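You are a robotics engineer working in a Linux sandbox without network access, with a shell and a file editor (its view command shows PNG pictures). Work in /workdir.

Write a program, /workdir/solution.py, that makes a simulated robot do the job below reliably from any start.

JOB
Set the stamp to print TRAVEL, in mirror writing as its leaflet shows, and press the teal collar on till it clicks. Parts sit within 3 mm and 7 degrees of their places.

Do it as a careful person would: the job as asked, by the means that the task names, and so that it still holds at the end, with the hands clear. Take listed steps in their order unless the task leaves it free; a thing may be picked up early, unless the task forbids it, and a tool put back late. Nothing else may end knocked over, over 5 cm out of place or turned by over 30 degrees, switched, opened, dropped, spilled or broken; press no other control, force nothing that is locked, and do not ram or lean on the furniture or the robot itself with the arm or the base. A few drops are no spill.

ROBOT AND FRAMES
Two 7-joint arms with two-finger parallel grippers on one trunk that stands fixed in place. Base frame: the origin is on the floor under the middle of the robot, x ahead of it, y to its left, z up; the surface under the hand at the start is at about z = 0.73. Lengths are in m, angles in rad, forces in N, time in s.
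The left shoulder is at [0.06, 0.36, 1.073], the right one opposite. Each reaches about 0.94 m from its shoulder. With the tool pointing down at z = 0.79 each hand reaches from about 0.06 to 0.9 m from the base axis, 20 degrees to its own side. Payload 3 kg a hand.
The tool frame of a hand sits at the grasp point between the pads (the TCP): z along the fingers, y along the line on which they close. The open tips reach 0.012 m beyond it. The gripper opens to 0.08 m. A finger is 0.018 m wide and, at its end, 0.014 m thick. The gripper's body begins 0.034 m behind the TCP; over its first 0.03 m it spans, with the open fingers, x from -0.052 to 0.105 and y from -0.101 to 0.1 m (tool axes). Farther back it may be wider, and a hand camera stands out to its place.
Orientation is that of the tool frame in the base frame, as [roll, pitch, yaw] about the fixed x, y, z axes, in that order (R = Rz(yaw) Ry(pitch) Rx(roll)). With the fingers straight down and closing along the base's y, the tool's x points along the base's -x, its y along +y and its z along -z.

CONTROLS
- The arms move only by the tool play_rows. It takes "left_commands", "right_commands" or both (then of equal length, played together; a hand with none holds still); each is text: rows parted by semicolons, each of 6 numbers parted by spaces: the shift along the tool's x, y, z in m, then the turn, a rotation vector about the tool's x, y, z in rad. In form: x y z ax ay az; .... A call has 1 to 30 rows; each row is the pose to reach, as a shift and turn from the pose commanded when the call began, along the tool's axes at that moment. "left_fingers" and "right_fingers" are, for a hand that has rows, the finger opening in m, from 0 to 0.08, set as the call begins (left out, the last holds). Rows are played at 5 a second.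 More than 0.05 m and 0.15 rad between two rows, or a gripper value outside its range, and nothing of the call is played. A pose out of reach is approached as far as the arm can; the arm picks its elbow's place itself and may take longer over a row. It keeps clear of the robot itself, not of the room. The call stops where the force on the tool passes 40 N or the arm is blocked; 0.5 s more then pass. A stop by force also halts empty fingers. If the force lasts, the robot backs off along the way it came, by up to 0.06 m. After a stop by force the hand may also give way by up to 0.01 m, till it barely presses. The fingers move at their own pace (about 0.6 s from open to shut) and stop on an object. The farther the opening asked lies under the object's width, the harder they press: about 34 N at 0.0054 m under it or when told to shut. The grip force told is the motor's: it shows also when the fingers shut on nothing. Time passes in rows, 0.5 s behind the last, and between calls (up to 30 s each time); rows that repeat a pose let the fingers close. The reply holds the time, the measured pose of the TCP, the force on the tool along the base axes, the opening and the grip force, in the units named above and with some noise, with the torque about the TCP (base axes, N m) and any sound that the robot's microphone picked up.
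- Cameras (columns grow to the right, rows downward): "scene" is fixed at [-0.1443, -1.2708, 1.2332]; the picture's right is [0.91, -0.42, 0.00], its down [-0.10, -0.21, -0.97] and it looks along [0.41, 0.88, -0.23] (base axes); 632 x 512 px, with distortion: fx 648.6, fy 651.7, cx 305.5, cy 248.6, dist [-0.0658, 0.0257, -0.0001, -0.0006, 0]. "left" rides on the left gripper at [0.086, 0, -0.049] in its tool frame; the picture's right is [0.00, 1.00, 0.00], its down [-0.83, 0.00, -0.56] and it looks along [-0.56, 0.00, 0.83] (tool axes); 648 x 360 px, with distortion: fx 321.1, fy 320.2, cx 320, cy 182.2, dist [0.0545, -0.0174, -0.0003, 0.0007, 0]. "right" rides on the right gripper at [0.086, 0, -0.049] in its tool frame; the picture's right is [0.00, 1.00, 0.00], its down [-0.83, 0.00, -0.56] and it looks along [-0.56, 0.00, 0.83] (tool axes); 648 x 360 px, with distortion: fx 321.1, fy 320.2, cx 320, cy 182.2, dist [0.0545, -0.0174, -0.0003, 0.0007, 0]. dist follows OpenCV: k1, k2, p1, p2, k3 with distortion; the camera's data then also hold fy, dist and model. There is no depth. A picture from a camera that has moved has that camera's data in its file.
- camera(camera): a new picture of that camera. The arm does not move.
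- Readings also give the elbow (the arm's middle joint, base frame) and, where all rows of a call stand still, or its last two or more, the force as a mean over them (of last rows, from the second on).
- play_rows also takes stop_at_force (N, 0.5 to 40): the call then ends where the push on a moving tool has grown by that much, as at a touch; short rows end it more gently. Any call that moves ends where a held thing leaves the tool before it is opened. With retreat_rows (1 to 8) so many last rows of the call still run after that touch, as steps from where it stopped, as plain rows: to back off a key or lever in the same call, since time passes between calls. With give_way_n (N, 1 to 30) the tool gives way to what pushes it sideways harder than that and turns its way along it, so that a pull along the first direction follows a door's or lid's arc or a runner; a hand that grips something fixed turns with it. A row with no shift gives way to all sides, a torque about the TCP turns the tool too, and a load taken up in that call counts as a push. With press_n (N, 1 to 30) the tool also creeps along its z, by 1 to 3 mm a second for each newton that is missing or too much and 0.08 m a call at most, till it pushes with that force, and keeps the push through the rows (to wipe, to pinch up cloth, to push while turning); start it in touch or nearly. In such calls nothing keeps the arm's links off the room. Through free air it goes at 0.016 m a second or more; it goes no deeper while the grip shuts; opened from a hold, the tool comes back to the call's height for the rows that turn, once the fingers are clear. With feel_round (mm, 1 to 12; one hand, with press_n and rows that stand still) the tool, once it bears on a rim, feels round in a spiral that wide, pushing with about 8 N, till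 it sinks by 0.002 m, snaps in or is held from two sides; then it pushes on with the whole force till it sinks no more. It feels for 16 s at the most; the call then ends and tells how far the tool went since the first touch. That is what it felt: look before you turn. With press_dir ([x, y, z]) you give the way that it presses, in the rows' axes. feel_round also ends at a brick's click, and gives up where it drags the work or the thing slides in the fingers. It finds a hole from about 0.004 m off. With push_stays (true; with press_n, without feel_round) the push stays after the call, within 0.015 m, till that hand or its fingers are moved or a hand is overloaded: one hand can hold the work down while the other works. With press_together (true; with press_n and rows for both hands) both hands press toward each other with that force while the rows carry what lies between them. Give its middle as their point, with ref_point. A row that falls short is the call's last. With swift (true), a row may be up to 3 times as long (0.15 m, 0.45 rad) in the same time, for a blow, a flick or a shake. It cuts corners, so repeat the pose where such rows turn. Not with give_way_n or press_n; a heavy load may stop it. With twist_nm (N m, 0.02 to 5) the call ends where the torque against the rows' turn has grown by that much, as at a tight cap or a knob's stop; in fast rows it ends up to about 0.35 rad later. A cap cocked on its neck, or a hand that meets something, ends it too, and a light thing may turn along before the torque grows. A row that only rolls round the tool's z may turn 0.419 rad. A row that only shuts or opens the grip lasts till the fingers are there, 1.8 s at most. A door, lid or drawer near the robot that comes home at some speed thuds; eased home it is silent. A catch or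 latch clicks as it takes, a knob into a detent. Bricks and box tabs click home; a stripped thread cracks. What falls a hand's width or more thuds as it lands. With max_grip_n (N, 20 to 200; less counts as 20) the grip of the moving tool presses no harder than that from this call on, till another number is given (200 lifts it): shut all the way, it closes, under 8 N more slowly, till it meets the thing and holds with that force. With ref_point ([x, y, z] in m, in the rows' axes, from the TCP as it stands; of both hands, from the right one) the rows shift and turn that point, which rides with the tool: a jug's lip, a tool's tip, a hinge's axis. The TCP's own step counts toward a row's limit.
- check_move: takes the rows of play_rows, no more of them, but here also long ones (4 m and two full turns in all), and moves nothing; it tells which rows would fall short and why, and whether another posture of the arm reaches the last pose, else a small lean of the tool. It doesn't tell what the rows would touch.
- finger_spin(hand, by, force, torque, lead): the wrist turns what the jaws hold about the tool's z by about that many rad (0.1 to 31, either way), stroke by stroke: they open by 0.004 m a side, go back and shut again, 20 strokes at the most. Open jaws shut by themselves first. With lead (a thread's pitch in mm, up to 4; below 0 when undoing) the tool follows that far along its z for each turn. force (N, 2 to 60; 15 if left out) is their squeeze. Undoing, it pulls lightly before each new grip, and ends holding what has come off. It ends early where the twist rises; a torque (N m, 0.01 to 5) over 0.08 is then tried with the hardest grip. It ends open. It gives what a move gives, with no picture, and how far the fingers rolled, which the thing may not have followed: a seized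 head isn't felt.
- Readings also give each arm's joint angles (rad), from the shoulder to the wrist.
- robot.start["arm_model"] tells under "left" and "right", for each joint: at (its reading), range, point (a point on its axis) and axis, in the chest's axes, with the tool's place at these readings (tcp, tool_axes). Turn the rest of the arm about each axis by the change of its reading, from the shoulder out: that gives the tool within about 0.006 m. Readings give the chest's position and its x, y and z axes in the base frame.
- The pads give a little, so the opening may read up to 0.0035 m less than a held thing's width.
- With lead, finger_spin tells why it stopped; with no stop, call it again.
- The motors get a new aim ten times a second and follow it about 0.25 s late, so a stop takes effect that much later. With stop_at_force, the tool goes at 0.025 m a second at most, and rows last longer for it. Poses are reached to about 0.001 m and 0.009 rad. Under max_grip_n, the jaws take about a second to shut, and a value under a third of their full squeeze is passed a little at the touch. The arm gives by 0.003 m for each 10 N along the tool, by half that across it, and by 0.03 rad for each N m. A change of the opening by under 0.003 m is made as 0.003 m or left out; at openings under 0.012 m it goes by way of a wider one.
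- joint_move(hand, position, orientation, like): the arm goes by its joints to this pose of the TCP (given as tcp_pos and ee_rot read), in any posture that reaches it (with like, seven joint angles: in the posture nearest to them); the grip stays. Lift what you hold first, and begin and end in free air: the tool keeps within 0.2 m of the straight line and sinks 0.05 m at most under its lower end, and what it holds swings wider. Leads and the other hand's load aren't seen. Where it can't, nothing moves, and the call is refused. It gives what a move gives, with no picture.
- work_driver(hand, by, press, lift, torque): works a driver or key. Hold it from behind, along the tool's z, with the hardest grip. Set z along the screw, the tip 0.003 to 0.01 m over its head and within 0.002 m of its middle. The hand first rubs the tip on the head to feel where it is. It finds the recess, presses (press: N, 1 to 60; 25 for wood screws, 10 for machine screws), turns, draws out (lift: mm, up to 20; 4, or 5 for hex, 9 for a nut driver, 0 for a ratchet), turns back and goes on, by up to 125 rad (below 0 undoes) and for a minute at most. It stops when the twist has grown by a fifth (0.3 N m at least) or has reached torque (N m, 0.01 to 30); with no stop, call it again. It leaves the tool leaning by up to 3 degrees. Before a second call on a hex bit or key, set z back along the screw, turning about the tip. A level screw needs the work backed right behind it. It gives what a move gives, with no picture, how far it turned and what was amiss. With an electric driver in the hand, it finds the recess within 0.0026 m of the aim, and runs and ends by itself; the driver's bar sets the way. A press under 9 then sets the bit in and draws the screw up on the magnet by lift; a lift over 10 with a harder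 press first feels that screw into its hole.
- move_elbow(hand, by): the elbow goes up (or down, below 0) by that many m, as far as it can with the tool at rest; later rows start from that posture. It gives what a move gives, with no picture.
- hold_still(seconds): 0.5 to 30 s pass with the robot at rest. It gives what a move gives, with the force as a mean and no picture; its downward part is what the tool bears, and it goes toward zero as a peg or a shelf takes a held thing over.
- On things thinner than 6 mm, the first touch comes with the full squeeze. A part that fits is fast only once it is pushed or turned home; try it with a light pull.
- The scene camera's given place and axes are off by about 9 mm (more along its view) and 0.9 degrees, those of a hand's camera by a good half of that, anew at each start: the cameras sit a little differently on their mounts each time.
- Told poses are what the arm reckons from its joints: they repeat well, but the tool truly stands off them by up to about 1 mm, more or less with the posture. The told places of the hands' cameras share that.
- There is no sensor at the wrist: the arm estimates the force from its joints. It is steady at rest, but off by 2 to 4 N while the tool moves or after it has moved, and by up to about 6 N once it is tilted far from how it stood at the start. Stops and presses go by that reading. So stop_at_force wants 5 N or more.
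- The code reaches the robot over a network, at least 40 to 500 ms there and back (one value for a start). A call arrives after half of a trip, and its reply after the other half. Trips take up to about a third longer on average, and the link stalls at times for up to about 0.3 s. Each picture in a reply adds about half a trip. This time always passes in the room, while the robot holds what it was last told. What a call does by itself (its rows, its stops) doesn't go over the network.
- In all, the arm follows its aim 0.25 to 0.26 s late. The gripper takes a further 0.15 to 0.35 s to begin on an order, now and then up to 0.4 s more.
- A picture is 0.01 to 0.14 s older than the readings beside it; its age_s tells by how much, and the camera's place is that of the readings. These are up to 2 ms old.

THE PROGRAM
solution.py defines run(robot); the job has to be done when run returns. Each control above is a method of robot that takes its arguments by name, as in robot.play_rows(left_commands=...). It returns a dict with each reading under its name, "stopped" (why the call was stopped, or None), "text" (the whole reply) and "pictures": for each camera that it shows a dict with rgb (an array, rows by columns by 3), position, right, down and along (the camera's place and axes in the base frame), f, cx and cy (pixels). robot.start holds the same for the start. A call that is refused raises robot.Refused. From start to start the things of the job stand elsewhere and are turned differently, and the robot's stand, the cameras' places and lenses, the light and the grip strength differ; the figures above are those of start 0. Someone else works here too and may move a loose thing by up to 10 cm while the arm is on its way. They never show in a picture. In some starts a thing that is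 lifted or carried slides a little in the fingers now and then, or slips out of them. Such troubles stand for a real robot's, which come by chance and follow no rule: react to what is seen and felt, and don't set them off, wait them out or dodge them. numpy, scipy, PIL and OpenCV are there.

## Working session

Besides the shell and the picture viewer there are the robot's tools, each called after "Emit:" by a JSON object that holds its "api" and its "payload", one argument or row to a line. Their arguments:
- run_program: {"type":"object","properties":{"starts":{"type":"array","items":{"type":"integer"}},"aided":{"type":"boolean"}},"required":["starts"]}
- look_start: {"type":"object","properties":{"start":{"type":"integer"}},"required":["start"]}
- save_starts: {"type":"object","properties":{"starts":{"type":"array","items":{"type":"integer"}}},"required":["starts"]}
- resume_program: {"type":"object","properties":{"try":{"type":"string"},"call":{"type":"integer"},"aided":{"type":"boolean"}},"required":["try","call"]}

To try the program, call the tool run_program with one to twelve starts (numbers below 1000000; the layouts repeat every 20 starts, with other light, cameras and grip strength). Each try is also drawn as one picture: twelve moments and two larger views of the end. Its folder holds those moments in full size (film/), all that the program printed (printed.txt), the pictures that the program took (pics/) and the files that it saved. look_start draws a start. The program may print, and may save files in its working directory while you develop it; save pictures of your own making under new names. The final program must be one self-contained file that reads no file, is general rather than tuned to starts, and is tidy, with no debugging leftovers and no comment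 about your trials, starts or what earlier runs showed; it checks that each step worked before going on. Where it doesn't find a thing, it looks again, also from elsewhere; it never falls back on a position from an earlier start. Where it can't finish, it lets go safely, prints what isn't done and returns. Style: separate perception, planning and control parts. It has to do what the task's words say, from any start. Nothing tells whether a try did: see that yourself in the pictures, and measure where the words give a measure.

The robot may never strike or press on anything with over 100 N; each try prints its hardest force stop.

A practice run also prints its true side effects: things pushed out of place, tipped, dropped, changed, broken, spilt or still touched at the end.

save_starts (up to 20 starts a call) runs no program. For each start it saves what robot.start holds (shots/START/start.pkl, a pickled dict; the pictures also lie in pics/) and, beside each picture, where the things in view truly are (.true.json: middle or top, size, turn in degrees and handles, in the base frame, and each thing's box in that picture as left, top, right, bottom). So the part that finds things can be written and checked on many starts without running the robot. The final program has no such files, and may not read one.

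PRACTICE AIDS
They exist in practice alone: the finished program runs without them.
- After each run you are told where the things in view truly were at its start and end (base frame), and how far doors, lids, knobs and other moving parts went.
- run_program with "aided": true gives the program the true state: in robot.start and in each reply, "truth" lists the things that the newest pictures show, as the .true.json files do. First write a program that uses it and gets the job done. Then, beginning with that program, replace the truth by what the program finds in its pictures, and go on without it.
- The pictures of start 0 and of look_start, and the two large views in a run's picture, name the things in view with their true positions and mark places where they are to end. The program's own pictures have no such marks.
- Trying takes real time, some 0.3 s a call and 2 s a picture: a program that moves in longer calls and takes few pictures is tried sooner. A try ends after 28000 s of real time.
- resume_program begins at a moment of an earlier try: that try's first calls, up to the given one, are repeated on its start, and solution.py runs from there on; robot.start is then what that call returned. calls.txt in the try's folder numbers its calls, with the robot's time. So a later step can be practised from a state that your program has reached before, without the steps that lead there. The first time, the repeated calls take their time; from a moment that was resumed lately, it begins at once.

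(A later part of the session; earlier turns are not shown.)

```bash
cd /workdir && cat src/c_view.py src/d_find.py
```

```text
# ======================================================================
# Perception: pictures, and fitting shapes to their edges
# ======================================================================

class Eye:
    """A hand camera; `correction` leads from its told pose to its true one."""

    def __init__(self):
        self.correction = np.eye(4)


def camera_pose(picture):
    axes = np.column_stack([picture["right"], picture["down"], picture["along"]])
    return pose(picture["position"], Rotation.from_matrix(axes).as_matrix())


def sample(image, pixels):
    """Bilinear samples of an image at a grid of (column, row) places."""
    pixels = np.asarray(pixels, np.float32)
    return cv2.remap(image, pixels[..., 0], pixels[..., 1], cv2.INTER_LINEAR, borderMode=cv2.BORDER_REPLICATE)


def tint(colours, material):
    """How strongly colours lean toward that of a material, whatever their brightness."""
    red, green, blue = np.moveaxis(np.log(colours + 6.0), -1, 0)
    if material == RED:
        return red - green
    if material == WOOD:
        return red - blue
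    return green - red


class View:
    """One picture of a hand camera, with the tool's pose and opening as it was taken."""

    def __init__(self, picture, eye, tool, opening):
        self.eye, self.tool, self.told = eye, tool, camera_pose(picture)
        self.fingers = Body("fingers", fingers_shape(opening), tool)
        self.focal = np.array([picture["f"], picture.get("fy", picture["f"])], float)
        self.centre = np.array([picture["cx"], picture["cy"]], float)
        self.distortion = np.array(picture.get("dist", np.zeros(5)), float)
        self.colours = cv2.GaussianBlur(np.asarray(picture["rgb"], np.float32), (0, 0), 0.6)
        self.size = np.array(self.colours.shape[1::-1])
        red, green, blue = np.moveaxis(np.log(self.colours + 10), -1, 0)
        self.redness, self.woodiness, self.tealness = red - 2 * green + blue, red - blue, green - red

    @property
    def pose(self):
        return self.told @ self.eye.correction

    @property
    def origin(self):
        return self.pose[:3, 3]

    def project(self, points):
        """Pixels of base-frame points; those far out of view come out as (-1000, -1000)."""
        local = carry(inverse(self.pose), points)
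        depth = np.maximum(local[..., 2], 1e-6)
        x, y = local[..., 0] / depth, local[..., 1] / depth
        wide = x * x + y * y > 2.2
        x, y = np.where(wide, 0, x), np.where(wide, 0, y)
        k1, k2, p1, p2, k3 = self.distortion
        r2 = x * x + y * y
        radial = 1 + r2 * (k1 + r2 * (k2 + r2 * k3))
        bent = np.stack([x * radial + 2 * p1 * x * y + p2 * (r2 + 2 * x * x),
                         y * radial + p1 * (r2 + 2 * y * y) + 2 * p2 * x * y], axis=-1)
        return np.where(wide[..., None], -1000.0, bent * self.focal + self.centre)

    def rays(self, pixels):
        """Unit base-frame directions through pixels."""
        matrix = np.array([[self.focal[0], 0, self.centre[0]], [0, self.focal[1], self.centre[1]], [0, 0, 1]])
        flat = cv2.undistortPoints(np.array(pixels, float).reshape(-1, 1, 2), matrix, self.distortion)[:, 0]
        return unit(np.c_[flat, np.ones(len(flat))]) @ self.pose[:3, :3].T

    def on_level(self, pixels, height):
        """Where the rays through pixels meet a level plane."""
        rays = self.rays(pixels)
        return self.origin + rays * ((height - self.origin[2]) / np.minimum(rays[:, 2], -1e-3))[:, None]

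    def within(self, pixels, margin=2.0):
        return ((pixels >= margin) & (pixels <= self.size - 1 - margin)).all(-1)

    def cast(self, rays, bodies):
        """The distance and the material of what rays meet first among bodies and the fingers."""
        nearest, material = np.full(len(rays), np.inf), np.full(len(rays), NOTHING)
        origin = self.origin
        for body in [*bodies, self.fingers]:
            toward = body.middle - origin
            near = np.flatnonzero(toward @ toward - (rays @ toward) ** 2 < body.shape.radius ** 2)
            if len(near):
                distance, met = body.shape.cast(carry(inverse(body.pose), origin), rays[near] @ body.pose[:3, :3])
                closer = distance < nearest[near]
                nearest[near[closer]], material[near[closer]] = distance[closer], met[closer]
        return nearest, material

    def shows(self, points, bodies=(), margin=2.0):
        """Which points lie in the picture with none of the bodies and no finger before them."""
        shown = self.within(self.project(points), margin)
        toward = points[shown] - self.origin
        shown[shown] = self.cast(unit(toward), bodies)[0] > np.linalg.norm(toward, axis=-1)
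        return shown


class Matches:
    """The visible edge points of one body in one view, and where the picture has those edges."""

    STEP = 0.5

    def __init__(self, view, body, others, reach):
        """Edges are sought up to `reach` (m) from where the body's pose puts them."""
        self.view, self.body = view, body
        self.weights = np.zeros(0)
        points = carry(body.pose, body.shape.points)
        pixels = view.project(points)
        ahead = view.project(points + MM * body.shape.directions @ body.pose[:3, :3].T) - pixels
        distance = np.linalg.norm(points - view.origin, axis=1)
        scale = view.focal[0] * MM / distance
        index = np.flatnonzero(view.within(pixels, 4) & (np.linalg.norm(ahead, axis=1) > 0.25 * scale))
        if len(index) < 8:
            return
        tangents = unit(ahead[index])
        normals = np.c_[-tangents[:, 1], tangents[:, 0]]
        usable, contrast, sign = self._sides(pixels[index], normals, distance[index], [body, *others])
        if usable.sum() < 8:
            return
        index = index[usable]
        self.local, self.normals, self.contrast = body.shape.points[index], normals[usable], contrast[usable]
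        self.crosswise = np.abs(body.shape.directions[index, 1]) > 0.9
        span = float(np.clip(reach / MM * np.median(scale[index]), 1.5, 24))
        offsets, self.weights = self._search(pixels[index], tangents[usable], sign[usable], span)
        self.found = pixels[index] + self.normals * offsets[:, None]

    def _sides(self, pixels, normals, distance, bodies):
        """Which points show as an edge, the material that tells it, and on which side that lies."""
        steps = np.array([-1.5, -0.3, 0.3, 1.5])
        probes = pixels[:, None] + steps[None, :, None] * normals[:, None]
        met, material = (part.reshape(-1, 4) for part in self.view.cast(self.view.rays(probes), bodies))
        own = self.body.shape.material
        clear = met[:, 1:3].max(1) > distance - 0.6 * MM
        clear &= met[:, 1:3].min(1) > distance - 2.5 * MM
        clear &= (material != FINGER).all(1)
        contrast, sign = np.full(len(pixels), NOTHING), np.zeros(len(pixels))
        if own != METAL:
            covers = {WOOD: (material == WOOD) | (material == RED), RED: material == RED, TEAL: material == TEAL}
            for kind in (TEAL,) if own == TEAL else (WOOD, RED):
                for side, pattern in ((1, (True, True, False, False)), (-1, (False, False, True, True))):
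                    fits = (covers[kind] == pattern).all(1)
                    contrast[fits], sign[fits] = kind, side
        crease = np.isin(material, (NOTHING, own)).all(1) if own == METAL else (material == TEAL).all(1) & (own == TEAL)
        return clear & (crease | (contrast != NOTHING)), contrast, sign

    def _search(self, pixels, tangents, sign, span):
        """The offset of the likeliest edge across each point, and how plain it is (0 to 1)."""
        pad = 4
        count = int(math.ceil(span / self.STEP)) + 1
        offsets = np.arange(-count - pad, count + pad + 1) * self.STEP
        line = pixels[:, None] + offsets[None, :, None] * self.normals[:, None]
        width = (-2, -1, 0, 1, 2) if self.body.shape.material == METAL else (-0.7, 0, 0.7)
        colours = np.mean([sample(self.view.colours, line + shift * tangents[:, None]) for shift in width], axis=0)
        before, after = colours[:, :-2 * pad], colours[:, 2 * pad:]
        slope = np.linalg.norm(colours[:, pad + 1:1 - pad] - colours[:, pad - 1:-1 - pad], axis=2)
        plain = np.minimum(slope / (np.linalg.norm(before + after, axis=2) / 2 + 30) / 0.06, 1.5)
        for kind in (WOOD, RED, TEAL):
            rows = self.contrast == kind
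            change = (tint(before[rows], kind) - tint(after[rows], kind)) * sign[rows, None]
            plain[rows] *= np.clip((change - 0.08) / 0.25, 0, 1.3)
        offsets = offsets[pad:-pad]
        peak = np.zeros(slope.shape, bool)
        peak[:, 1:-1] = (slope[:, 1:-1] >= slope[:, :-2]) & (slope[:, 1:-1] > slope[:, 2:])
        merit = peak * plain * slope ** 0.3 * np.exp(-0.5 * (offsets / span) ** 2)
        rows, best = np.arange(len(pixels)), np.clip(merit.argmax(1), 1, len(offsets) - 2)
        left, mid, right = (slope[rows, best + shift] for shift in (-1, 0, 1))
        fine = np.clip(0.5 * (left - right) / np.minimum(left - 2 * mid + right, -1e-6), -0.5, 0.5)
        weights = np.clip((plain[rows, best] - 0.15) / 0.6, 0, 1) * peak[rows, best]
        return offsets[best] + fine * self.STEP, weights

    def misses(self):
        """How far (pixels) the model's edges lie from those found."""
        return np.sum((self.view.project(carry(self.body.pose, self.local)) - self.found) * self.normals, axis=1)

    def slopes(self):
        """How the misses change with a twist of the body and with one of the camera."""
        points = carry(self.body.pose, self.local)
        pixels = self.view.project(points)
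        gradient = np.stack([np.sum((self.view.project(points + step) - pixels) * self.normals, axis=1)
                             for step in 1e-5 * np.eye(3)], axis=1) / 1e-5
        on_body, on_camera = gradient @ self.body.pose[:3, :3], gradient @ self.view.pose[:3, :3]
        seen = carry(inverse(self.view.pose), points)
        return np.c_[on_body, np.cross(self.local, on_body)], -np.c_[on_camera, np.cross(seen, on_camera)]

    def agreement(self):
        agrees = (self.weights > 0.3) & (np.abs(self.misses()) < 1.0)
        return len(agrees), agrees.sum(), self.crosswise.sum(), agrees[self.crosswise].sum()


class Agreement:
    """How many edge points of a body are in sight, and the share of them that the pictures bear out.

    `ends` is that share for the edges that run along the body's y and so fix its place along x.
    """

    def __init__(self, count, agreeing, end_count, ends_agreeing):
        self.count = int(count)
        self.share = agreeing / max(count, 20)
        self.ends = ends_agreeing / max(end_count, 20)


MOUNT_PLAY = np.array([5 * MM] * 3 + [0.5 * DEG] * 3)
ALIGNED_PLAY = np.array([1 * MM] * 3 + [0.0003] * 3)


def fit(bodies, views, others=(), reaches=(3, 1.5, 0.8, 0.6), eye=None):
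    """Move bodies (and, if given, the eye's correction) till their edges lie on those in the views.

    Returns an Agreement for each body.
    """
    firsts, mount = [body.pose for body in bodies], eye and eye.correction
    count = 6 * len(bodies) + 6
    groups = []
    for reach in reaches:
        groups = [(number, Matches(view, body, [other for other in (*bodies, *others) if other is not body], reach * MM))
                  for view in views for number, body in enumerate(bodies)]
        groups = [(number, matches) for number, matches in groups if len(matches.weights)]
        for tolerance in (max(0.6, 1.5 * reach), max(0.6, reach), 0.6):
            stiffness = np.concatenate([body.play for body in bodies] + [ALIGNED_PLAY if eye else np.full(6, 1e-9)]) ** -2
            drift = [to_twist(inverse(first) @ body.pose) for first, body in zip(firsts, bodies)]
            drift = np.concatenate(drift + [to_twist(inverse(mount) @ eye.correction) if eye else np.zeros(6)])
            normal, pull = np.diag(stiffness), -stiffness * drift
            for number, matches in groups:
                misses, slopes = matches.misses(), np.hstack(matches.slopes())
                weights = matches.weights / (1 + (misses / tolerance) ** 2) * 0.5
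                slots = np.r_[6 * number:6 * number + 6, count - 6:count]
                normal[np.ix_(slots, slots)] += slopes.T @ (slopes * weights[:, None])
                pull[slots] -= slopes.T @ (weights * misses)
            step = np.linalg.solve(normal, pull)
            for number, body in enumerate(bodies):
                body.pose = body.pose @ from_twist(step[6 * number:6 * number + 6])
            if eye:
                eye.correction = eye.correction @ from_twist(step[-6:])
    totals = np.zeros((len(bodies), 4))
    for number, matches in groups:
        totals[number] += matches.agreement()
    return [Agreement(*total) for total in totals]


# ======================================================================
# Perception: finding the things
# ======================================================================

def level_grid(centre, half, cell, height):
    """A square grid of points on a level plane: rows along y, columns along x."""
    steps = np.arange(-half, half + 1) * cell
    x, y = np.meshgrid(centre[0] + steps, centre[1] + steps)
    return np.stack([x, y, np.full_like(x, height)], axis=-1)


def patches(mask, least):
    """The pixels (column, row) of each connected patch of a mask."""
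    count, labels, stats, _ = cv2.connectedComponentsWithStats(mask.astype(np.uint8))
    return [np.argwhere(labels == label)[:, ::-1].astype(float)
            for label in range(1, count) if stats[label, cv2.CC_STAT_AREA] >= least]


def within_work_area(points):
    return (points[..., 0] > 0.15) & (points[..., 0] < 0.95) & (np.abs(points[..., 1]) < 0.62)


class Leaflet:
    """The leaning card. Its frame lies in the middle of its lower edge, with x pointing behind it."""

    def __init__(self, x, y, yaw):
        self.pose = upright(x, y, TABLE_Z, yaw)

    @staticmethod
    def printed(places):
        """Places on the card's face (mm) in its frame."""
        right, up = np.asarray(places, float).T * MM
        return np.c_[up * math.sin(LEAFLET_LEAN), -right, up * math.cos(LEAFLET_LEAN)]

    def clearance(self, points):
        """How far points keep from the card and its stand; below zero they are inside."""
        x, y, z = np.moveaxis(carry(inverse(self.pose), points), -1, 0)
        before = z * math.sin(LEAFLET_LEAN) - x * math.cos(LEAFLET_LEAN)
        beside = np.abs(y) - LEAFLET_SIZE[0] * MM / 2
        above = z - LEAFLET_SIZE[1] * MM * math.cos(LEAFLET_LEAN)
        gaps = np.stack([before, beside, above])
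        return np.linalg.norm(np.maximum(gaps, 0), axis=0) + np.minimum(gaps.max(0), 0)

    def hides(self, origin, points):
        along = np.linspace(0.5, 1, 6).reshape((-1,) + (1,) * points.ndim)
        return (self.clearance(origin + along * (points - origin)) < 3 * MM).any(0)


def find_leaflet(views):
    """The leaflet whose teal drawings best explain the pictures, or None."""
    probes, signs, middles = [], [], []
    for corners in LEAFLET_DRAWINGS:
        points, directions = along_outline(corners, 0, 8.0)
        inward = np.c_[directions[:, 1], -directions[:, 0]]
        probes += [points[:, :2] + 3 * inward, points[:, :2] - 5 * inward]
        signs += [np.ones(len(points)), -np.ones(len(points))]
        middles.append(np.mean(corners, axis=0))
    probes, signs = Leaflet.printed(np.concatenate(probes)), np.concatenate(signs)
    masks = [cv2.GaussianBlur((view.tealness > 0.25).astype(np.float32), (0, 0), 1.5) for view in views]

    def misfit(place):
        points, total = carry(upright(place[0], place[1], TABLE_Z, place[2]), probes), 0.0
        for view, mask in zip(views, masks):
            pixels = view.project(points)
            shown = view.within(pixels)
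            total += np.sum(((sample(mask, pixels[None])[0] - 0.5) * signs)[shown])
        return -total

    guesses = []
    for view, mask in zip(views, masks):
        for pixels, middle in itertools.product(patches(mask > 0.5, 250), Leaflet.printed(middles)):
            point = view.on_level((pixels.min(0) + pixels.max(0)) / 2, TABLE_Z + middle[2])[0]
            for yaw in np.arange(-36, 37, 12) * DEG:
                guesses.append((*(point - carry(turn((0, 0, yaw)), middle))[:2], yaw))
    results = [minimize(misfit, guess, method="Nelder-Mead",
                        options={"initial_simplex": np.vstack([guess, guess + np.diag([0.01, 0.01, 0.08])]),
                                 "xatol": 5e-4, "fatol": 0.5})
               for guess in np.array(sorted(guesses, key=misfit)[:6])]
    best = min(results, key=lambda result: result.fun, default=None)
    return Leaflet(*best.x) if best is not None and best.fun < -40 else None


LETTER_CELL, LETTER_HALF = 0.6, 22
LETTER_YAWS = np.arange(72) * 5 * DEG
LETTER_LEVEL = (BODY_HEIGHT + BLOCK_HEIGHT) / 2 * MM


def letter_templates():
    """Each letter at each yaw, drawn about its centroid; and those centroids in the blocks' frames."""
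    grid = level_grid((0, 0), LETTER_HALF, LETTER_CELL, 0)
    templates, centroids = [], {}
    for letter, shape in BLOCKS.items():
        centroid = np.r_[np.argwhere(shape.glyph).mean(0)[::-1] * GLYPH_CELL - GLYPH_SPAN, 0]
        centroids[letter] = centroid * MM
        smooth = cv2.GaussianBlur(shape.glyph.astype(np.float32), (0, 0), 2.5)
        for yaw in LETTER_YAWS:
            cells = (carry(upright(*centroid, -yaw), grid)[..., :2] + GLYPH_SPAN) / GLYPH_CELL
            templates.append(sample(smooth, cells))
    return np.concatenate(templates), centroids


TEMPLATES, CENTROIDS = letter_templates()


class Spot:
    """A patch of red in a view that may be the letter of a block standing on `floor`."""

    def __init__(self, view, pixels, floor):
        self.view, self.floor = view, floor
        self.pixel = view.project(view.on_level(pixels, floor + LETTER_LEVEL).mean(0))

    @property
    def point(self):
        return self.view.on_level(self.pixel, self.floor + LETTER_LEVEL)[0]

    @property
    def footprint(self):
        """What a step to the right and one down by a pixel cover on the letter (mm)."""
        points = self.view.on_level(self.pixel + np.array([(0, 0), (1, 0), (0, 1)]), self.floor + LETTER_LEVEL)
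        return (points[1:, :2] - points[0, :2]) / MM

    @property
    def sharpness(self):
        """Pixels to a square millimetre of the letter."""
        return 1 / abs(np.linalg.det(self.footprint))

    @property
    def ring(self):
        return self.point + np.c_[circle(0, 10.5 * MM), np.zeros(24)]

    def in_sight(self, view, leaflet, screens):
        return view.shows(self.ring, screens).all() and not (leaflet and leaflet.hides(view.origin, self.point))

    def scores(self):
        """How well each letter (rows) fits at each yaw (columns), from -1 to 1."""
        grid = level_grid(self.point, LETTER_HALF + 8, LETTER_CELL * MM, self.floor + LETTER_LEVEL)
        colours = sample(self.view.colours, self.view.project(grid))
        red = (colours @ np.float32([1, -2, 1])) / (colours.sum(2) + 30) ** 0.3
        red = np.maximum(red / np.percentile(red, 99), -0.1).astype(np.float32)
        cells = level_grid((0, 0), LETTER_HALF + 8, 1, 0)[..., :2]
        ink = np.maximum(red - 0.25, 1e-9) * (np.linalg.norm(cells, axis=-1) < LETTER_HALF)
        centre = np.average(cells.reshape(-1, 2), axis=0, weights=ink.ravel()) + LETTER_HALF + 8
        seen = np.array([sample(red, level_grid(centre + shift, LETTER_HALF, 1, 0)[..., :2]).ravel()
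                         for shift in itertools.product((-0.8, 0, 0.8), repeat=2)])
        steps = level_grid((0, 0), 6, LETTER_CELL, 0)[..., :2] @ np.linalg.inv(self.footprint)
        blur = np.exp(-0.5 * np.sum(steps ** 2, axis=-1) / 1.1 ** 2)
        drawn = cv2.filter2D(TEMPLATES, -1, blur).reshape(-1, seen.shape[1])
        scores = unit(drawn - drawn.mean(1, keepdims=True)) @ unit(seen - seen.mean(1, keepdims=True)).T
        return scores.max(1).reshape(len(BLOCKS), len(LETTER_YAWS))


def find_spots(view, leaflet, screens=(), floor=TABLE_Z):
    """The letters that a view shows whole, other than those of the bodies in `screens`."""
    spots = []
    for pixels in patches(view.redness > 0.22, 12):
        columns, rows = pixels.astype(int).T
        points = view.on_level(pixels, floor + LETTER_LEVEL)
        width = np.ptp(points[:, :2], axis=0) / MM
        if view.redness[rows, columns].max() < 0.33 or not 9 < width.max() < 28:
            continue
        spot = Spot(view, pixels, floor)
        if (within_work_area(spot.point) and 40 < len(pixels) / spot.sharpness < 320
                and spot.in_sight(view, leaflet, screens)
                and np.median(sample(view.woodiness, view.project(spot.ring)[None])) > 0.2
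                and spot.scores.max() > 0.88):
            spots.append(spot)
    return spots


def group_spots(spots, reach):
    """Spots gathered by the block that they show, the sharpest first."""
    groups = []
    for spot in sorted(spots, key=lambda spot: -spot.sharpness):
        near = [group for group in groups if np.linalg.norm(group[0].point - spot.point) < reach]
        if near:
            near[0].append(spot)
        else:
            groups.append([spot])
    return groups


def align_eyes(spots):
    """Correct the eyes so that the spots of each block fall together."""
    groups = [group for group in group_spots(spots, 0.028) if len(group) > 1]
    eyes = list(dict.fromkeys(spot.view.eye for spot in spots))

    def misses(values):
        for eye, twist in zip(eyes, values.reshape(-1, 6)):
            eye.correction = from_twist(twist * MOUNT_PLAY)
        found = [values * 0.5]
        for group in groups:
            points = np.array([spot.point for spot in group])
            middle = np.average(points, axis=0, weights=[spot.sharpness for spot in group])
            found += [spot.view.project(middle) - spot.pixel for spot in group]
        return np.concatenate(found)

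    if groups:
        misses(least_squares(misses, np.zeros(6 * len(eyes)), loss="soft_l1", f_scale=0.7, diff_step=1e-4).x)


class Sighting:
    """One block standing on the table, as the spots of several views show it."""

    def __init__(self, spots):
        self.spots = spots
        self.scores = np.average([spot.scores for spot in spots], axis=0,
                                 weights=[spot.sharpness ** 2 for spot in spots])
        self.letter = list(BLOCKS)[self.scores.max(1).argmax()]
        self.certain = spots[0].sharpness > 2 and self.lead(self.letter) > 0.01

    def lead(self, letter):
        """By how much that letter fits better than any other."""
        best, index = self.scores.max(1), list(BLOCKS).index(letter)
        return best[index] - np.delete(best, index).max()

    def block(self, letter):
        """The block, supposing that it bears that letter."""
        spot, yaw = self.spots[0], LETTER_YAWS[self.scores[list(BLOCKS).index(letter)].argmax()]
        return Body(letter, BLOCKS[letter], upright(*spot.point[:2], spot.floor, yaw) @ pose(-CENTROIDS[letter]))


FRAME_CELL = 1.5 * MM


def frame_candidates(view, kind, leaflet):
    """Likely poses of the holder or the collar in a view, as (score, pose), by the edges of its top."""
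    outer, inner = (HOLDER_SIZE, POCKET_SIZE) if kind is HOLDER else (COLLAR_SIZE, WINDOW_SIZE)
    height = TABLE_Z + outer[2] * MM
    half = int(min(0.3, 1.3 * (view.origin[2] - height) + 0.03) / FRAME_CELL)
    grid = level_grid(view.on_level(view.centre, height)[0], half, FRAME_CELL, height)
    pixels = view.project(grid)
    usable = view.shows(grid) & within_work_area(grid)
    if leaflet:
        usable &= ~leaflet.hides(view.origin, grid)
    teal = (sample(view.tealness, pixels) > 0.25).astype(np.float32)
    near_teal = cv2.dilate(teal, np.ones((5, 5), np.uint8)) > 0
    usable &= near_teal if kind is COLLAR else ~near_teal
    if usable.sum() < 300:
        return []
    shade = cv2.GaussianBlur(sample(np.log(view.colours[..., 0] + 15), pixels), (0, 0), 0.6)
    slope_y, slope_x = (part * usable for part in np.gradient(shade))
    sizes = np.array([outer[:2], inner[:2]]) * MM / FRAME_CELL / 2
    best, best_yaw = np.zeros(shade.shape, np.float32), np.zeros(shade.shape)
    for yaw in np.arange(0, 180, 3) * DEG:
        axes = turn((0, 0, yaw))[:2, :2].T
        slopes = [np.abs(slope_x * x + slope_y * y).astype(np.float32) for x, y in axes]
        score = 1.0
        for across, along in ((0, 1), (1, 0)):
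            edges = cv2.dilate(np.clip((slopes[across] - 2 * slopes[along]) / 0.03, 0, 1), np.ones((2, 2), np.uint8))
            stencil = np.zeros((103, 103), np.float32)
            for size, side in itertools.product(sizes, (-1, 1)):
                ends = [51.5 + side * size[across] * axes[across] + end * size[along] * axes[along] for end in (-1, 1)]
                cv2.line(stencil, *(tuple(np.round(end).astype(int).tolist()) for end in ends), 1.0)
            score = score * np.maximum(cv2.filter2D(edges, -1, stencil / stencil.sum(), borderType=cv2.BORDER_CONSTANT), 0)
        best_yaw[score > best] = yaw
        best = np.maximum(best, score)
    peaks = np.argwhere((best == cv2.dilate(best, np.ones((7, 7), np.uint8))) & (best > 0.06))
    found = [(float(best[row, column]), upright(*grid[row, column, :2], TABLE_Z, best_yaw[row, column]))
             for row, column in peaks]
    return sorted(found, key=lambda candidate: -candidate[0])[:3]
```

```bash
cd /workdir && cat src/e_scene.py src/f_plan.py
```

```text
# ======================================================================
# Perception: what is known of the table
# ======================================================================

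class Scene:
    """The things of the job as last seen. `seated` names the parts that are in the holder."""

    def __init__(self):
        self.leaflet = self.holder = self.collar = None
        self.spots, self.sightings, self.seated = [], [], []
        self.table = None

    def seated_parts(self, holder=None):
        holder = holder or self.holder
        return [Body(name, BLOCKS.get(name, COLLAR), holder.pose @ SEATS[name]) for name in self.seated]

    def things(self, without=None):
        """All known bodies but the one that stands where `without` does."""
        bodies = [sighting.block(sighting.letter) for sighting in self.sightings]
        bodies += [body for body in (self.holder, self.collar) if body]
        if without is not None:
            bodies = [body for body in bodies if apart(body.pose, without.pose) > 12 * MM]
        return bodies + (self.seated_parts() if self.holder in bodies else [])

    def loose(self, name):
        """The likeliest place of a part that is not in the holder, or None."""
        if name == "collar":
            return self.collar
        possible = [sighting for sighting in self.sightings if sighting.letter == name or not sighting.certain]
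        best = max(possible, key=lambda sighting: sighting.lead(name), default=None)
        return best.block(name) if best and best.lead(name) > -0.05 else None

    def _keep(self, spots):
        self.spots = spots
        self.sightings = [Sighting(group[:3]) for group in group_spots(spots, 10 * MM)]

    def forget(self, body):
        if body.name in BLOCKS:
            self._keep([spot for spot in self.spots if np.linalg.norm(spot.point - body.middle) > 22 * MM])
        elif body.name == "collar":
            self.collar = None

    def take_survey(self, views, align):
        """Start afresh from views of the whole table; with `align`, they also correct the eyes."""
        self.leaflet = find_leaflet(views)
        if align:
            align_eyes([spot for view in views for spot in find_spots(view, self.leaflet)])
            self.leaflet = find_leaflet(views)
        self.holder = self._find_frame("holder", HOLDER, views) or self.holder
        self.collar = None if "collar" in self.seated else self._find_frame("collar", COLLAR, views)
        screens = self.seated_parts()
        self._keep([spot for view in views for spot in find_spots(view, self.leaflet, screens)])
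        places = [body.pose[:2, 3] for body in self.things() if body.name not in BLOCKS or self.trusts(body)]
        if align and len(places) > 2:
            self.table = cv2.convexHull(np.float32(places))

    def trusts(self, block):
        return any(len(sighting.spots) > 1 and sighting.scores.max() > 0.95 for sighting in self.sightings
                   if np.linalg.norm(sighting.spots[0].point - block.middle) < 22 * MM)

    def note(self, view, held=None):
        """Take in the blocks that a view shows, and drop those that it shows to be gone."""
        screens = self.seated_parts() + ([held] if held else [])
        fresh = find_spots(view, self.leaflet, screens)

        def stale(spot):
            seen_again = any(np.linalg.norm(spot.point - other.point) < 4 * MM for other in fresh)
            return (not seen_again and np.linalg.norm(spot.point - view.origin) < 0.3
                    and spot.in_sight(view, self.leaflet, screens))

        self._keep([spot for spot in self.spots if not stale(spot)] + fresh)

    def measure(self, body, view, held=None):
        """The body where a close view shows it, if that is where it was thought to be; otherwise None."""
        found = body.moved(levelled(body.pose, TABLE_Z), ON_TABLE if body.name in BLOCKS else NEARLY_KNOWN)
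        others = self.things(without=body) + ([held] if held else [])
        if body.name == "holder":
            others += self.seated_parts(body)
        agreement, = fit([found], [view], others)
        if body.name in BLOCKS:
            there = agreement.share > 0.6
        else:
            there = agreement.share > 0.55 and agreement.ends > 0.5 and agreement.count > 120
        if not there or apart(found.pose, body.pose) > 5 * MM:
            return None
        found.pose = levelled(found.pose, found.pose[2, 3])
        if body.name not in BLOCKS:
            setattr(self, body.name, found)
        return found

    def search(self, name, views, held=None):
        """Find the holder or the collar anew in some views."""
        found = self._find_frame(name, HOLDER if name == "holder" else COLLAR, views, held)
        if found:
            setattr(self, name, found)
        return found

    def _find_frame(self, name, shape, views, held=None):
        candidates = []
        for _, place in sorted((candidate for view in views for candidate in frame_candidates(view, shape, self.leaflet)),
                               key=lambda candidate: -candidate[0]):
            if all(apart(place, other) > 4 * MM or abs(wrap(yaw_of(place) - yaw_of(other), math.pi)) > 0.07
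                   for other in candidates):
                candidates.append(place)
        best, best_merit = None, 0.0
        for place, flip in itertools.product(candidates[:6], (0, math.pi) if shape is HOLDER and self.seated else (0,)):
            body = Body(name, shape, place @ turn((0, 0, flip)))
            shown = [view.shows(body.outline).mean() / np.linalg.norm(view.origin - body.middle) for view in views]
            nearest = [views[index] for index in np.argsort(shown)[::-1][:3]]
            others = ([held] if held else []) + (self.seated_parts(body) if shape is HOLDER else [])
            agreement, = fit([body], nearest, others)
            merit = agreement.share * agreement.ends
            if shape is HOLDER and self.seated:
                merit *= 1 + np.mean([part.share for part in self.check_seated(nearest, body, held)])
            if agreement.share > 0.58 and agreement.ends > 0.5 and agreement.count > 200 and merit > best_merit:
                best, best_merit = body.moved(levelled(body.pose, TABLE_Z)), merit
        return best

    def check_seated(self, views, holder=None, held=None):
        """How well the views bear out each part that should be in the holder."""
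        holder = holder or self.holder
        parts = [part.moved(part.pose, NEARLY_KNOWN) for part in self.seated_parts(holder)]
        return fit(parts, views, [holder] + ([held] if held else []), reaches=(1.5, 0.8, 0.6))


IN_HAND = np.array([1.5 * MM, 0.2 * MM, 1.5 * MM, 0.005, 0.08, 0.005])


def measure_held(held, view, others):
    """The held body where a view shows it, or None if it isn't seen near the expected pose."""
    found = held.moved(held.pose, IN_HAND)
    agreement, = fit([found], [view], others, reaches=(4, 3, 1.5, 0.8, 0.6))
    return found if agreement.share > 0.6 else None


# ======================================================================
# Planning
# ======================================================================

DOWN = np.diag([-1.0, 1.0, -1.0, 1.0])
TRAVEL_Z = TABLE_Z + 0.075
HOVER = 0.07
LEAFLET_MARGIN, THING_MARGIN = 7 * MM, 2 * MM
FINGER_WIDTH = 18.0


def tool_pose(x, y, z, heading, lean=0.0):
    """The tool pointing down, with its camera looking toward `heading`; a lean above zero lowers the camera."""
    return upright(x, y, z, heading) @ DOWN @ turn((0, -lean, 0))


def heading_of(tool):
    return math.atan2(-tool[0, 1], tool[1, 1])


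@functools.lru_cache(maxsize=64)
def hand_shape(opening):
    """The hand with its camera and wrist, in the tool's frame."""
    gap = opening / MM / 2
    boxes = [(-24, 24, -101, 101, -104, -32), (-53, -24, -16, 16, -77, -40), (24, 108, -13, 13, -92, -44),
             (-44, 44, -90, 90, -150, -104)]
    for side in (-1, 1):
        boxes += [(-9, 9, *sorted((side * gap, side * (gap + 15))), -5, 12),
                  (-11, 11, *sorted((side * (gap + 4), side * (gap + 27))), -32, -5)]
    return Shape(FINGER, boxes, spacing=8.0)


class Reach:
    """Where one arm can hold its tool."""

    NEAR, FAR, TWIST = 0.25, 0.76, 2.68

    def __init__(self, side):
        self.side = side
        self.shoulder = np.array([0.06, 0.36 * side])

    def _easy_heading(self, tool):
        x, y = tool[:2, 3] - self.shoulder
        return math.atan2(y, x) - self.side * math.pi / 4

    def heading(self, tool):
        """The tool's heading, counted so that the wrist never passes its stop between two of them."""
        return self._easy_heading(tool) + wrap(heading_of(tool) - self._easy_heading(tool))

    def strain(self, tool):
        """Near 0 at ease, over 1 beyond the arm's limits."""
        radius = np.linalg.norm(tool[:2, 3] - self.shoulder)
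        twist = abs(self.heading(tool) - self._easy_heading(tool))
        return max(radius / self.FAR, self.NEAR / radius, twist / self.TWIST) ** 4

    def sweep(self, start, goal, step=0.04):
        """Poses along the straight way, starting and ending slowly."""
        headings = [self.heading(tool) for tool in (start, goal)]
        tilts = [to_twist(inverse(tool_pose(0, 0, 0, heading)) @ tool)[3:] for heading, tool in zip(headings, (start, goal))]
        angle = abs(headings[1] - headings[0]) + np.linalg.norm(tilts[1] - tilts[0])
        count = int(math.ceil(math.pi / 2 * max(np.linalg.norm(goal[:3, 3] - start[:3, 3]) / step, angle / 0.14)))
        return [tool_pose(*(start[:3, 3] + share * (goal[:3, 3] - start[:3, 3])),
                          headings[0] + share * (headings[1] - headings[0])) @ turn(tilts[0] + share * (tilts[1] - tilts[0]))
                for share in (1 - np.cos(np.linspace(0, math.pi, count + 1)[1:])) / 2]


class Grasp:
    """The tool's pose in a body's frame, the opening to come with, and the width that the fingers should find."""

    def __init__(self, tool, opening, widths, cost=0.0):
        self.tool, self.opening, self.widths, self.cost = tool, opening, widths, cost


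BLOCK_GRIP_Z, COLLAR_GRIP_Z = 24 * MM, 13.5 * MM


def setting_grasps(name):
    """Grasps with which a part can go into the holder. On a block the fingers keep clear of its neighbour."""
    if name == "collar":
        return [Grasp(tool_pose(0, 0, COLLAR_GRIP_Z, heading), 0.06, (0.041, 0.048)) for heading in (0, math.pi)]
    shift = (max(0.0, FINGER_WIDTH - BLOCK_WIDTH[name]) / 2 + 0.8) * MM
    return [Grasp(tool_pose(-shift, 0, BLOCK_GRIP_Z, heading), 0.034, (0.019, 0.0235)) for heading in (0, math.pi)]


def shifting_grasps(name):
    """Grasps with which a thing can be moved to a better place, the likelier to hold first."""
    if name in BLOCKS:
        grasps = [Grasp(tool_pose(0, 0, BLOCK_GRIP_Z, degrees * DEG, lean * DEG), 0.036, (0.012, 0.03),
                        abs(wrap(degrees, 90)) / 15 + lean / 5)
                  for degrees in range(0, 360, 15) for lean in (0, 12, 24)]
    else:
        outer, inner, bottom = (HOLDER_SIZE, POCKET_SIZE, POCKET_FLOOR) if name == "holder" else (COLLAR_SIZE, WINDOW_SIZE, 0)
        height, end = bottom * MM + COLLAR_GRIP_Z, (outer[0] + inner[0]) * MM / 4
        grasps = [Grasp(tool_pose(0, 0, height, heading), 0.062, (0.041, 0.05)) for heading in (0, math.pi)]
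        grasps += [Grasp(tool_pose(x, 0, height, heading), 0.028, (0.013, 0.02), 1.0)
                   for x in (-end, end) for heading in (-math.pi / 2, math.pi / 2)]
    return sorted(grasps, key=lambda grasp: grasp.cost)


class Planner:
    """Chooses arms, grasps, places and ways. An arm is known here by its Reach."""

    def __init__(self, scene, reaches):
        self.scene, self.reaches = scene, reaches

    def leaflet_room(self, tool, opening, load=None):
        """How far the hand, and points that ride with it, keep from the leaflet."""
        points = hand_shape(opening).points if load is None else np.concatenate([hand_shape(opening).points, load])
        return float(self.scene.leaflet.clearance(carry(tool, points)).min()) if self.scene.leaflet else 1.0

    def can_be(self, reach, tool, opening, things=()):
        if reach.strain(tool) > 1 or self.leaflet_room(tool, opening) < LEAFLET_MARGIN:
            return False
        hand = Body("hand", hand_shape(opening), tool)
        return all(hand.distance(thing.outline) > THING_MARGIN for thing in things if apart(thing.pose, tool) < 0.2)

    def can_grasp(self, reach, body, grasp, things):
        tool = body.pose @ grasp.tool
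        return self.can_be(reach, tool, grasp.opening, things) and self.can_be(reach, raised(tool, HOVER), grasp.opening)

    def route(self, reach, start, goal, opening, load=None):
        """Poses that lead up, across and down, round the leaflet if need be; None if there is no way."""
        height = max(start[2, 3], goal[2, 3], TRAVEL_Z)
        ends = [raised(tool, height - tool[2, 3]) for tool in (start, goal)]
        needed = min(LEAFLET_MARGIN, *(self.leaflet_room(tool, opening, load) - MM for tool in ends))
        for backoff in (None, 0.03, 0.06, 0.09, 0.12):
            detour = [] if backoff is None else [self._before_leaflet(tool, backoff) for tool in ends]
            corners = [start, ends[0], *detour, ends[1], goal]
            legs = [reach.sweep(first, second) for first, second in zip(corners, corners[1:])]
            if all(self.leaflet_room(tool, opening, load) >= needed for leg in legs[1:-1] for tool in leg):
                return [tool for leg in legs for tool in leg]
        return None

    def _before_leaflet(self, tool, distance):
        card = self.scene.leaflet.pose
        excess = max(0.0, carry(inverse(card), tool[:3, 3])[0] + distance)
        return pose(-excess * card[:3, 0]) @ tool

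    def can_seat(self, reach, name, grasp, holder):
        tool = holder.pose @ SEATS[name] @ grasp.tool
        return self.can_be(reach, tool, grasp.opening) and self.staging(reach, name, grasp, holder) is not None

    def staging(self, reach, name, grasp, holder):
        """Where the tool pauses with a part, so that its camera sees the part and the holder's near end."""
        over = tool_pose(*holder.pose[:2, 3], TRAVEL_Z, heading_of(holder.pose @ grasp.tool))
        options = [over @ pose((0.015, side, 0)) for side in ((-0.065, 0.065) if name == "collar" else (0,))]
        options = [tool for tool in options if self.can_be(reach, tool, grasp.opening)]
        return min(options, key=reach.strain, default=None)

    def workable(self, holder):
        """Whether every part still missing can be put into the holder where it stands."""
        return all(any(self.can_seat(reach, name, grasp, holder) for reach in self.reaches for grasp in setting_grasps(name))
                   for name in SEATS if name not in self.scene.seated)

    def setting(self, part, favourite, things=None):
        """The arm and the grasp that take a part straight into the holder, or None."""
        things = self.scene.things(without=part) if things is None else things
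        holder, options = self.scene.holder, []
        for reach, grasp in itertools.product(self.reaches, setting_grasps(part.name)):
            if self.can_grasp(reach, part, grasp, things) and self.can_seat(reach, part.name, grasp, holder):
                cost = 0.5 * reach.strain(part.pose @ grasp.tool) + reach.strain(holder.pose @ SEATS[part.name] @ grasp.tool)
                options.append((cost + 0.5 * (reach is not favourite), reach, grasp))
        return min(options, key=lambda option: option[0])[1:] if options else None

    def shifting(self, body, favourite):
        """The arm, the grasp and the new pose that bring a thing to where it can be worked with, or None."""
        things = self.scene.things(without=body)
        options = [(reach, grasp) for grasp in shifting_grasps(body.name)
                   for reach in sorted(self.reaches, key=lambda reach: reach is not favourite)
                   if self.can_grasp(reach, body, grasp, things)]
        for reach, grasp in options[:6]:
            place = self.better_place(reach, body, grasp, things)
            if place is not None:
                return reach, grasp, place
        return None

    def better_place(self, reach, body, grasp, things, sliding=None):
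        """A free pose nearby from which the job can go on. Blocks are carried there, the others slid."""
        sliding = body.name not in BLOCKS if sliding is None else sliding
        for place in self._free_places(body, things):
            there = body.moved(place)
            if (self.can_grasp(reach, there, grasp, things) and self._serves(there, reach, things)
                    and not (sliding and self._blocked(reach, body, grasp, place, things))):
                return place
        return None

    def _free_places(self, body, things):
        """Poses on the table that keep clear of other things, the nearest first."""
        outlines = np.concatenate([thing.outline for thing in things])
        block = body.name in BLOCKS
        spots = [spot for spot in level_grid(body.pose[:2, 3], 24, 0.015, TABLE_Z).reshape(-1, 3)
                 if cv2.pointPolygonTest(self.scene.table, (float(spot[0]), float(spot[1])), True) > 5 * MM]
        options = []
        for spot in spots:
            room = np.linalg.norm(outlines[:, :2] - spot[:2], axis=1).min()
            if room > 0.036:
                cost = np.linalg.norm(spot[:2] - body.pose[:2, 3]) + block * 5 * max(0.0, 0.06 - room)
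                options += [(cost + abs(angle) * (0.0003 if block else 0.001), spot, angle)
                            for angle in ((0, -45, 45, -90, 90, 180) if block else (0, -20, 20, -45, 45))]
        for _, spot, angle in sorted(options, key=lambda option: option[0]):
            there = body.moved(upright(*spot, yaw_of(body.pose) + angle * DEG))
            if there.distance(outlines) > 8 * MM:
                yield there.pose

    def _serves(self, body, reach, things):
        """Whether the job can go on with a thing at that pose, and also if it ends up a little off."""
        near = [body.moved(pose((0.012, 0, 0)) @ body.pose @ turn((0, 0, angle))) for angle in (-0.12, 0.12)]
        if body.name == "holder":
            return all(self.workable(other) for other in near)
        return all(self.setting(other, reach, things) for other in near)

    def _blocked(self, reach, body, grasp, place, things):
        outlines = np.concatenate([thing.outline for thing in things])
        for tool in reach.sweep(body.pose @ grasp.tool, place @ grasp.tool, 0.015):
            passing = body.moved(tool @ inverse(grasp.tool))
            if (not self.can_be(reach, tool, grasp.opening, things) or passing.distance(outlines) < 4 * MM
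                    or self.scene.leaflet.clearance(passing.outline).min() < 0):
                return True
        return False

    def views_round(self, reach, body, heights, back):
        """Poses that look at a body from as many of its four sides as the arm can."""
        poses = []
        for quarter, height in zip(range(4), itertools.cycle(heights)):
            options = [tool_pose(*body.pose[:2, 3], TABLE_Z + height + rise, yaw_of(body.pose) + quarter * math.pi / 2 + swing)
                       @ pose((back, 0, 0)) for rise in (0, 0.04, 0.08) for swing in (0, -0.5, 0.5)]
            poses += [tool for tool in options if self.can_be(reach, tool, 0.08)][:1]
        return sorted(poses, key=reach.heading)
```

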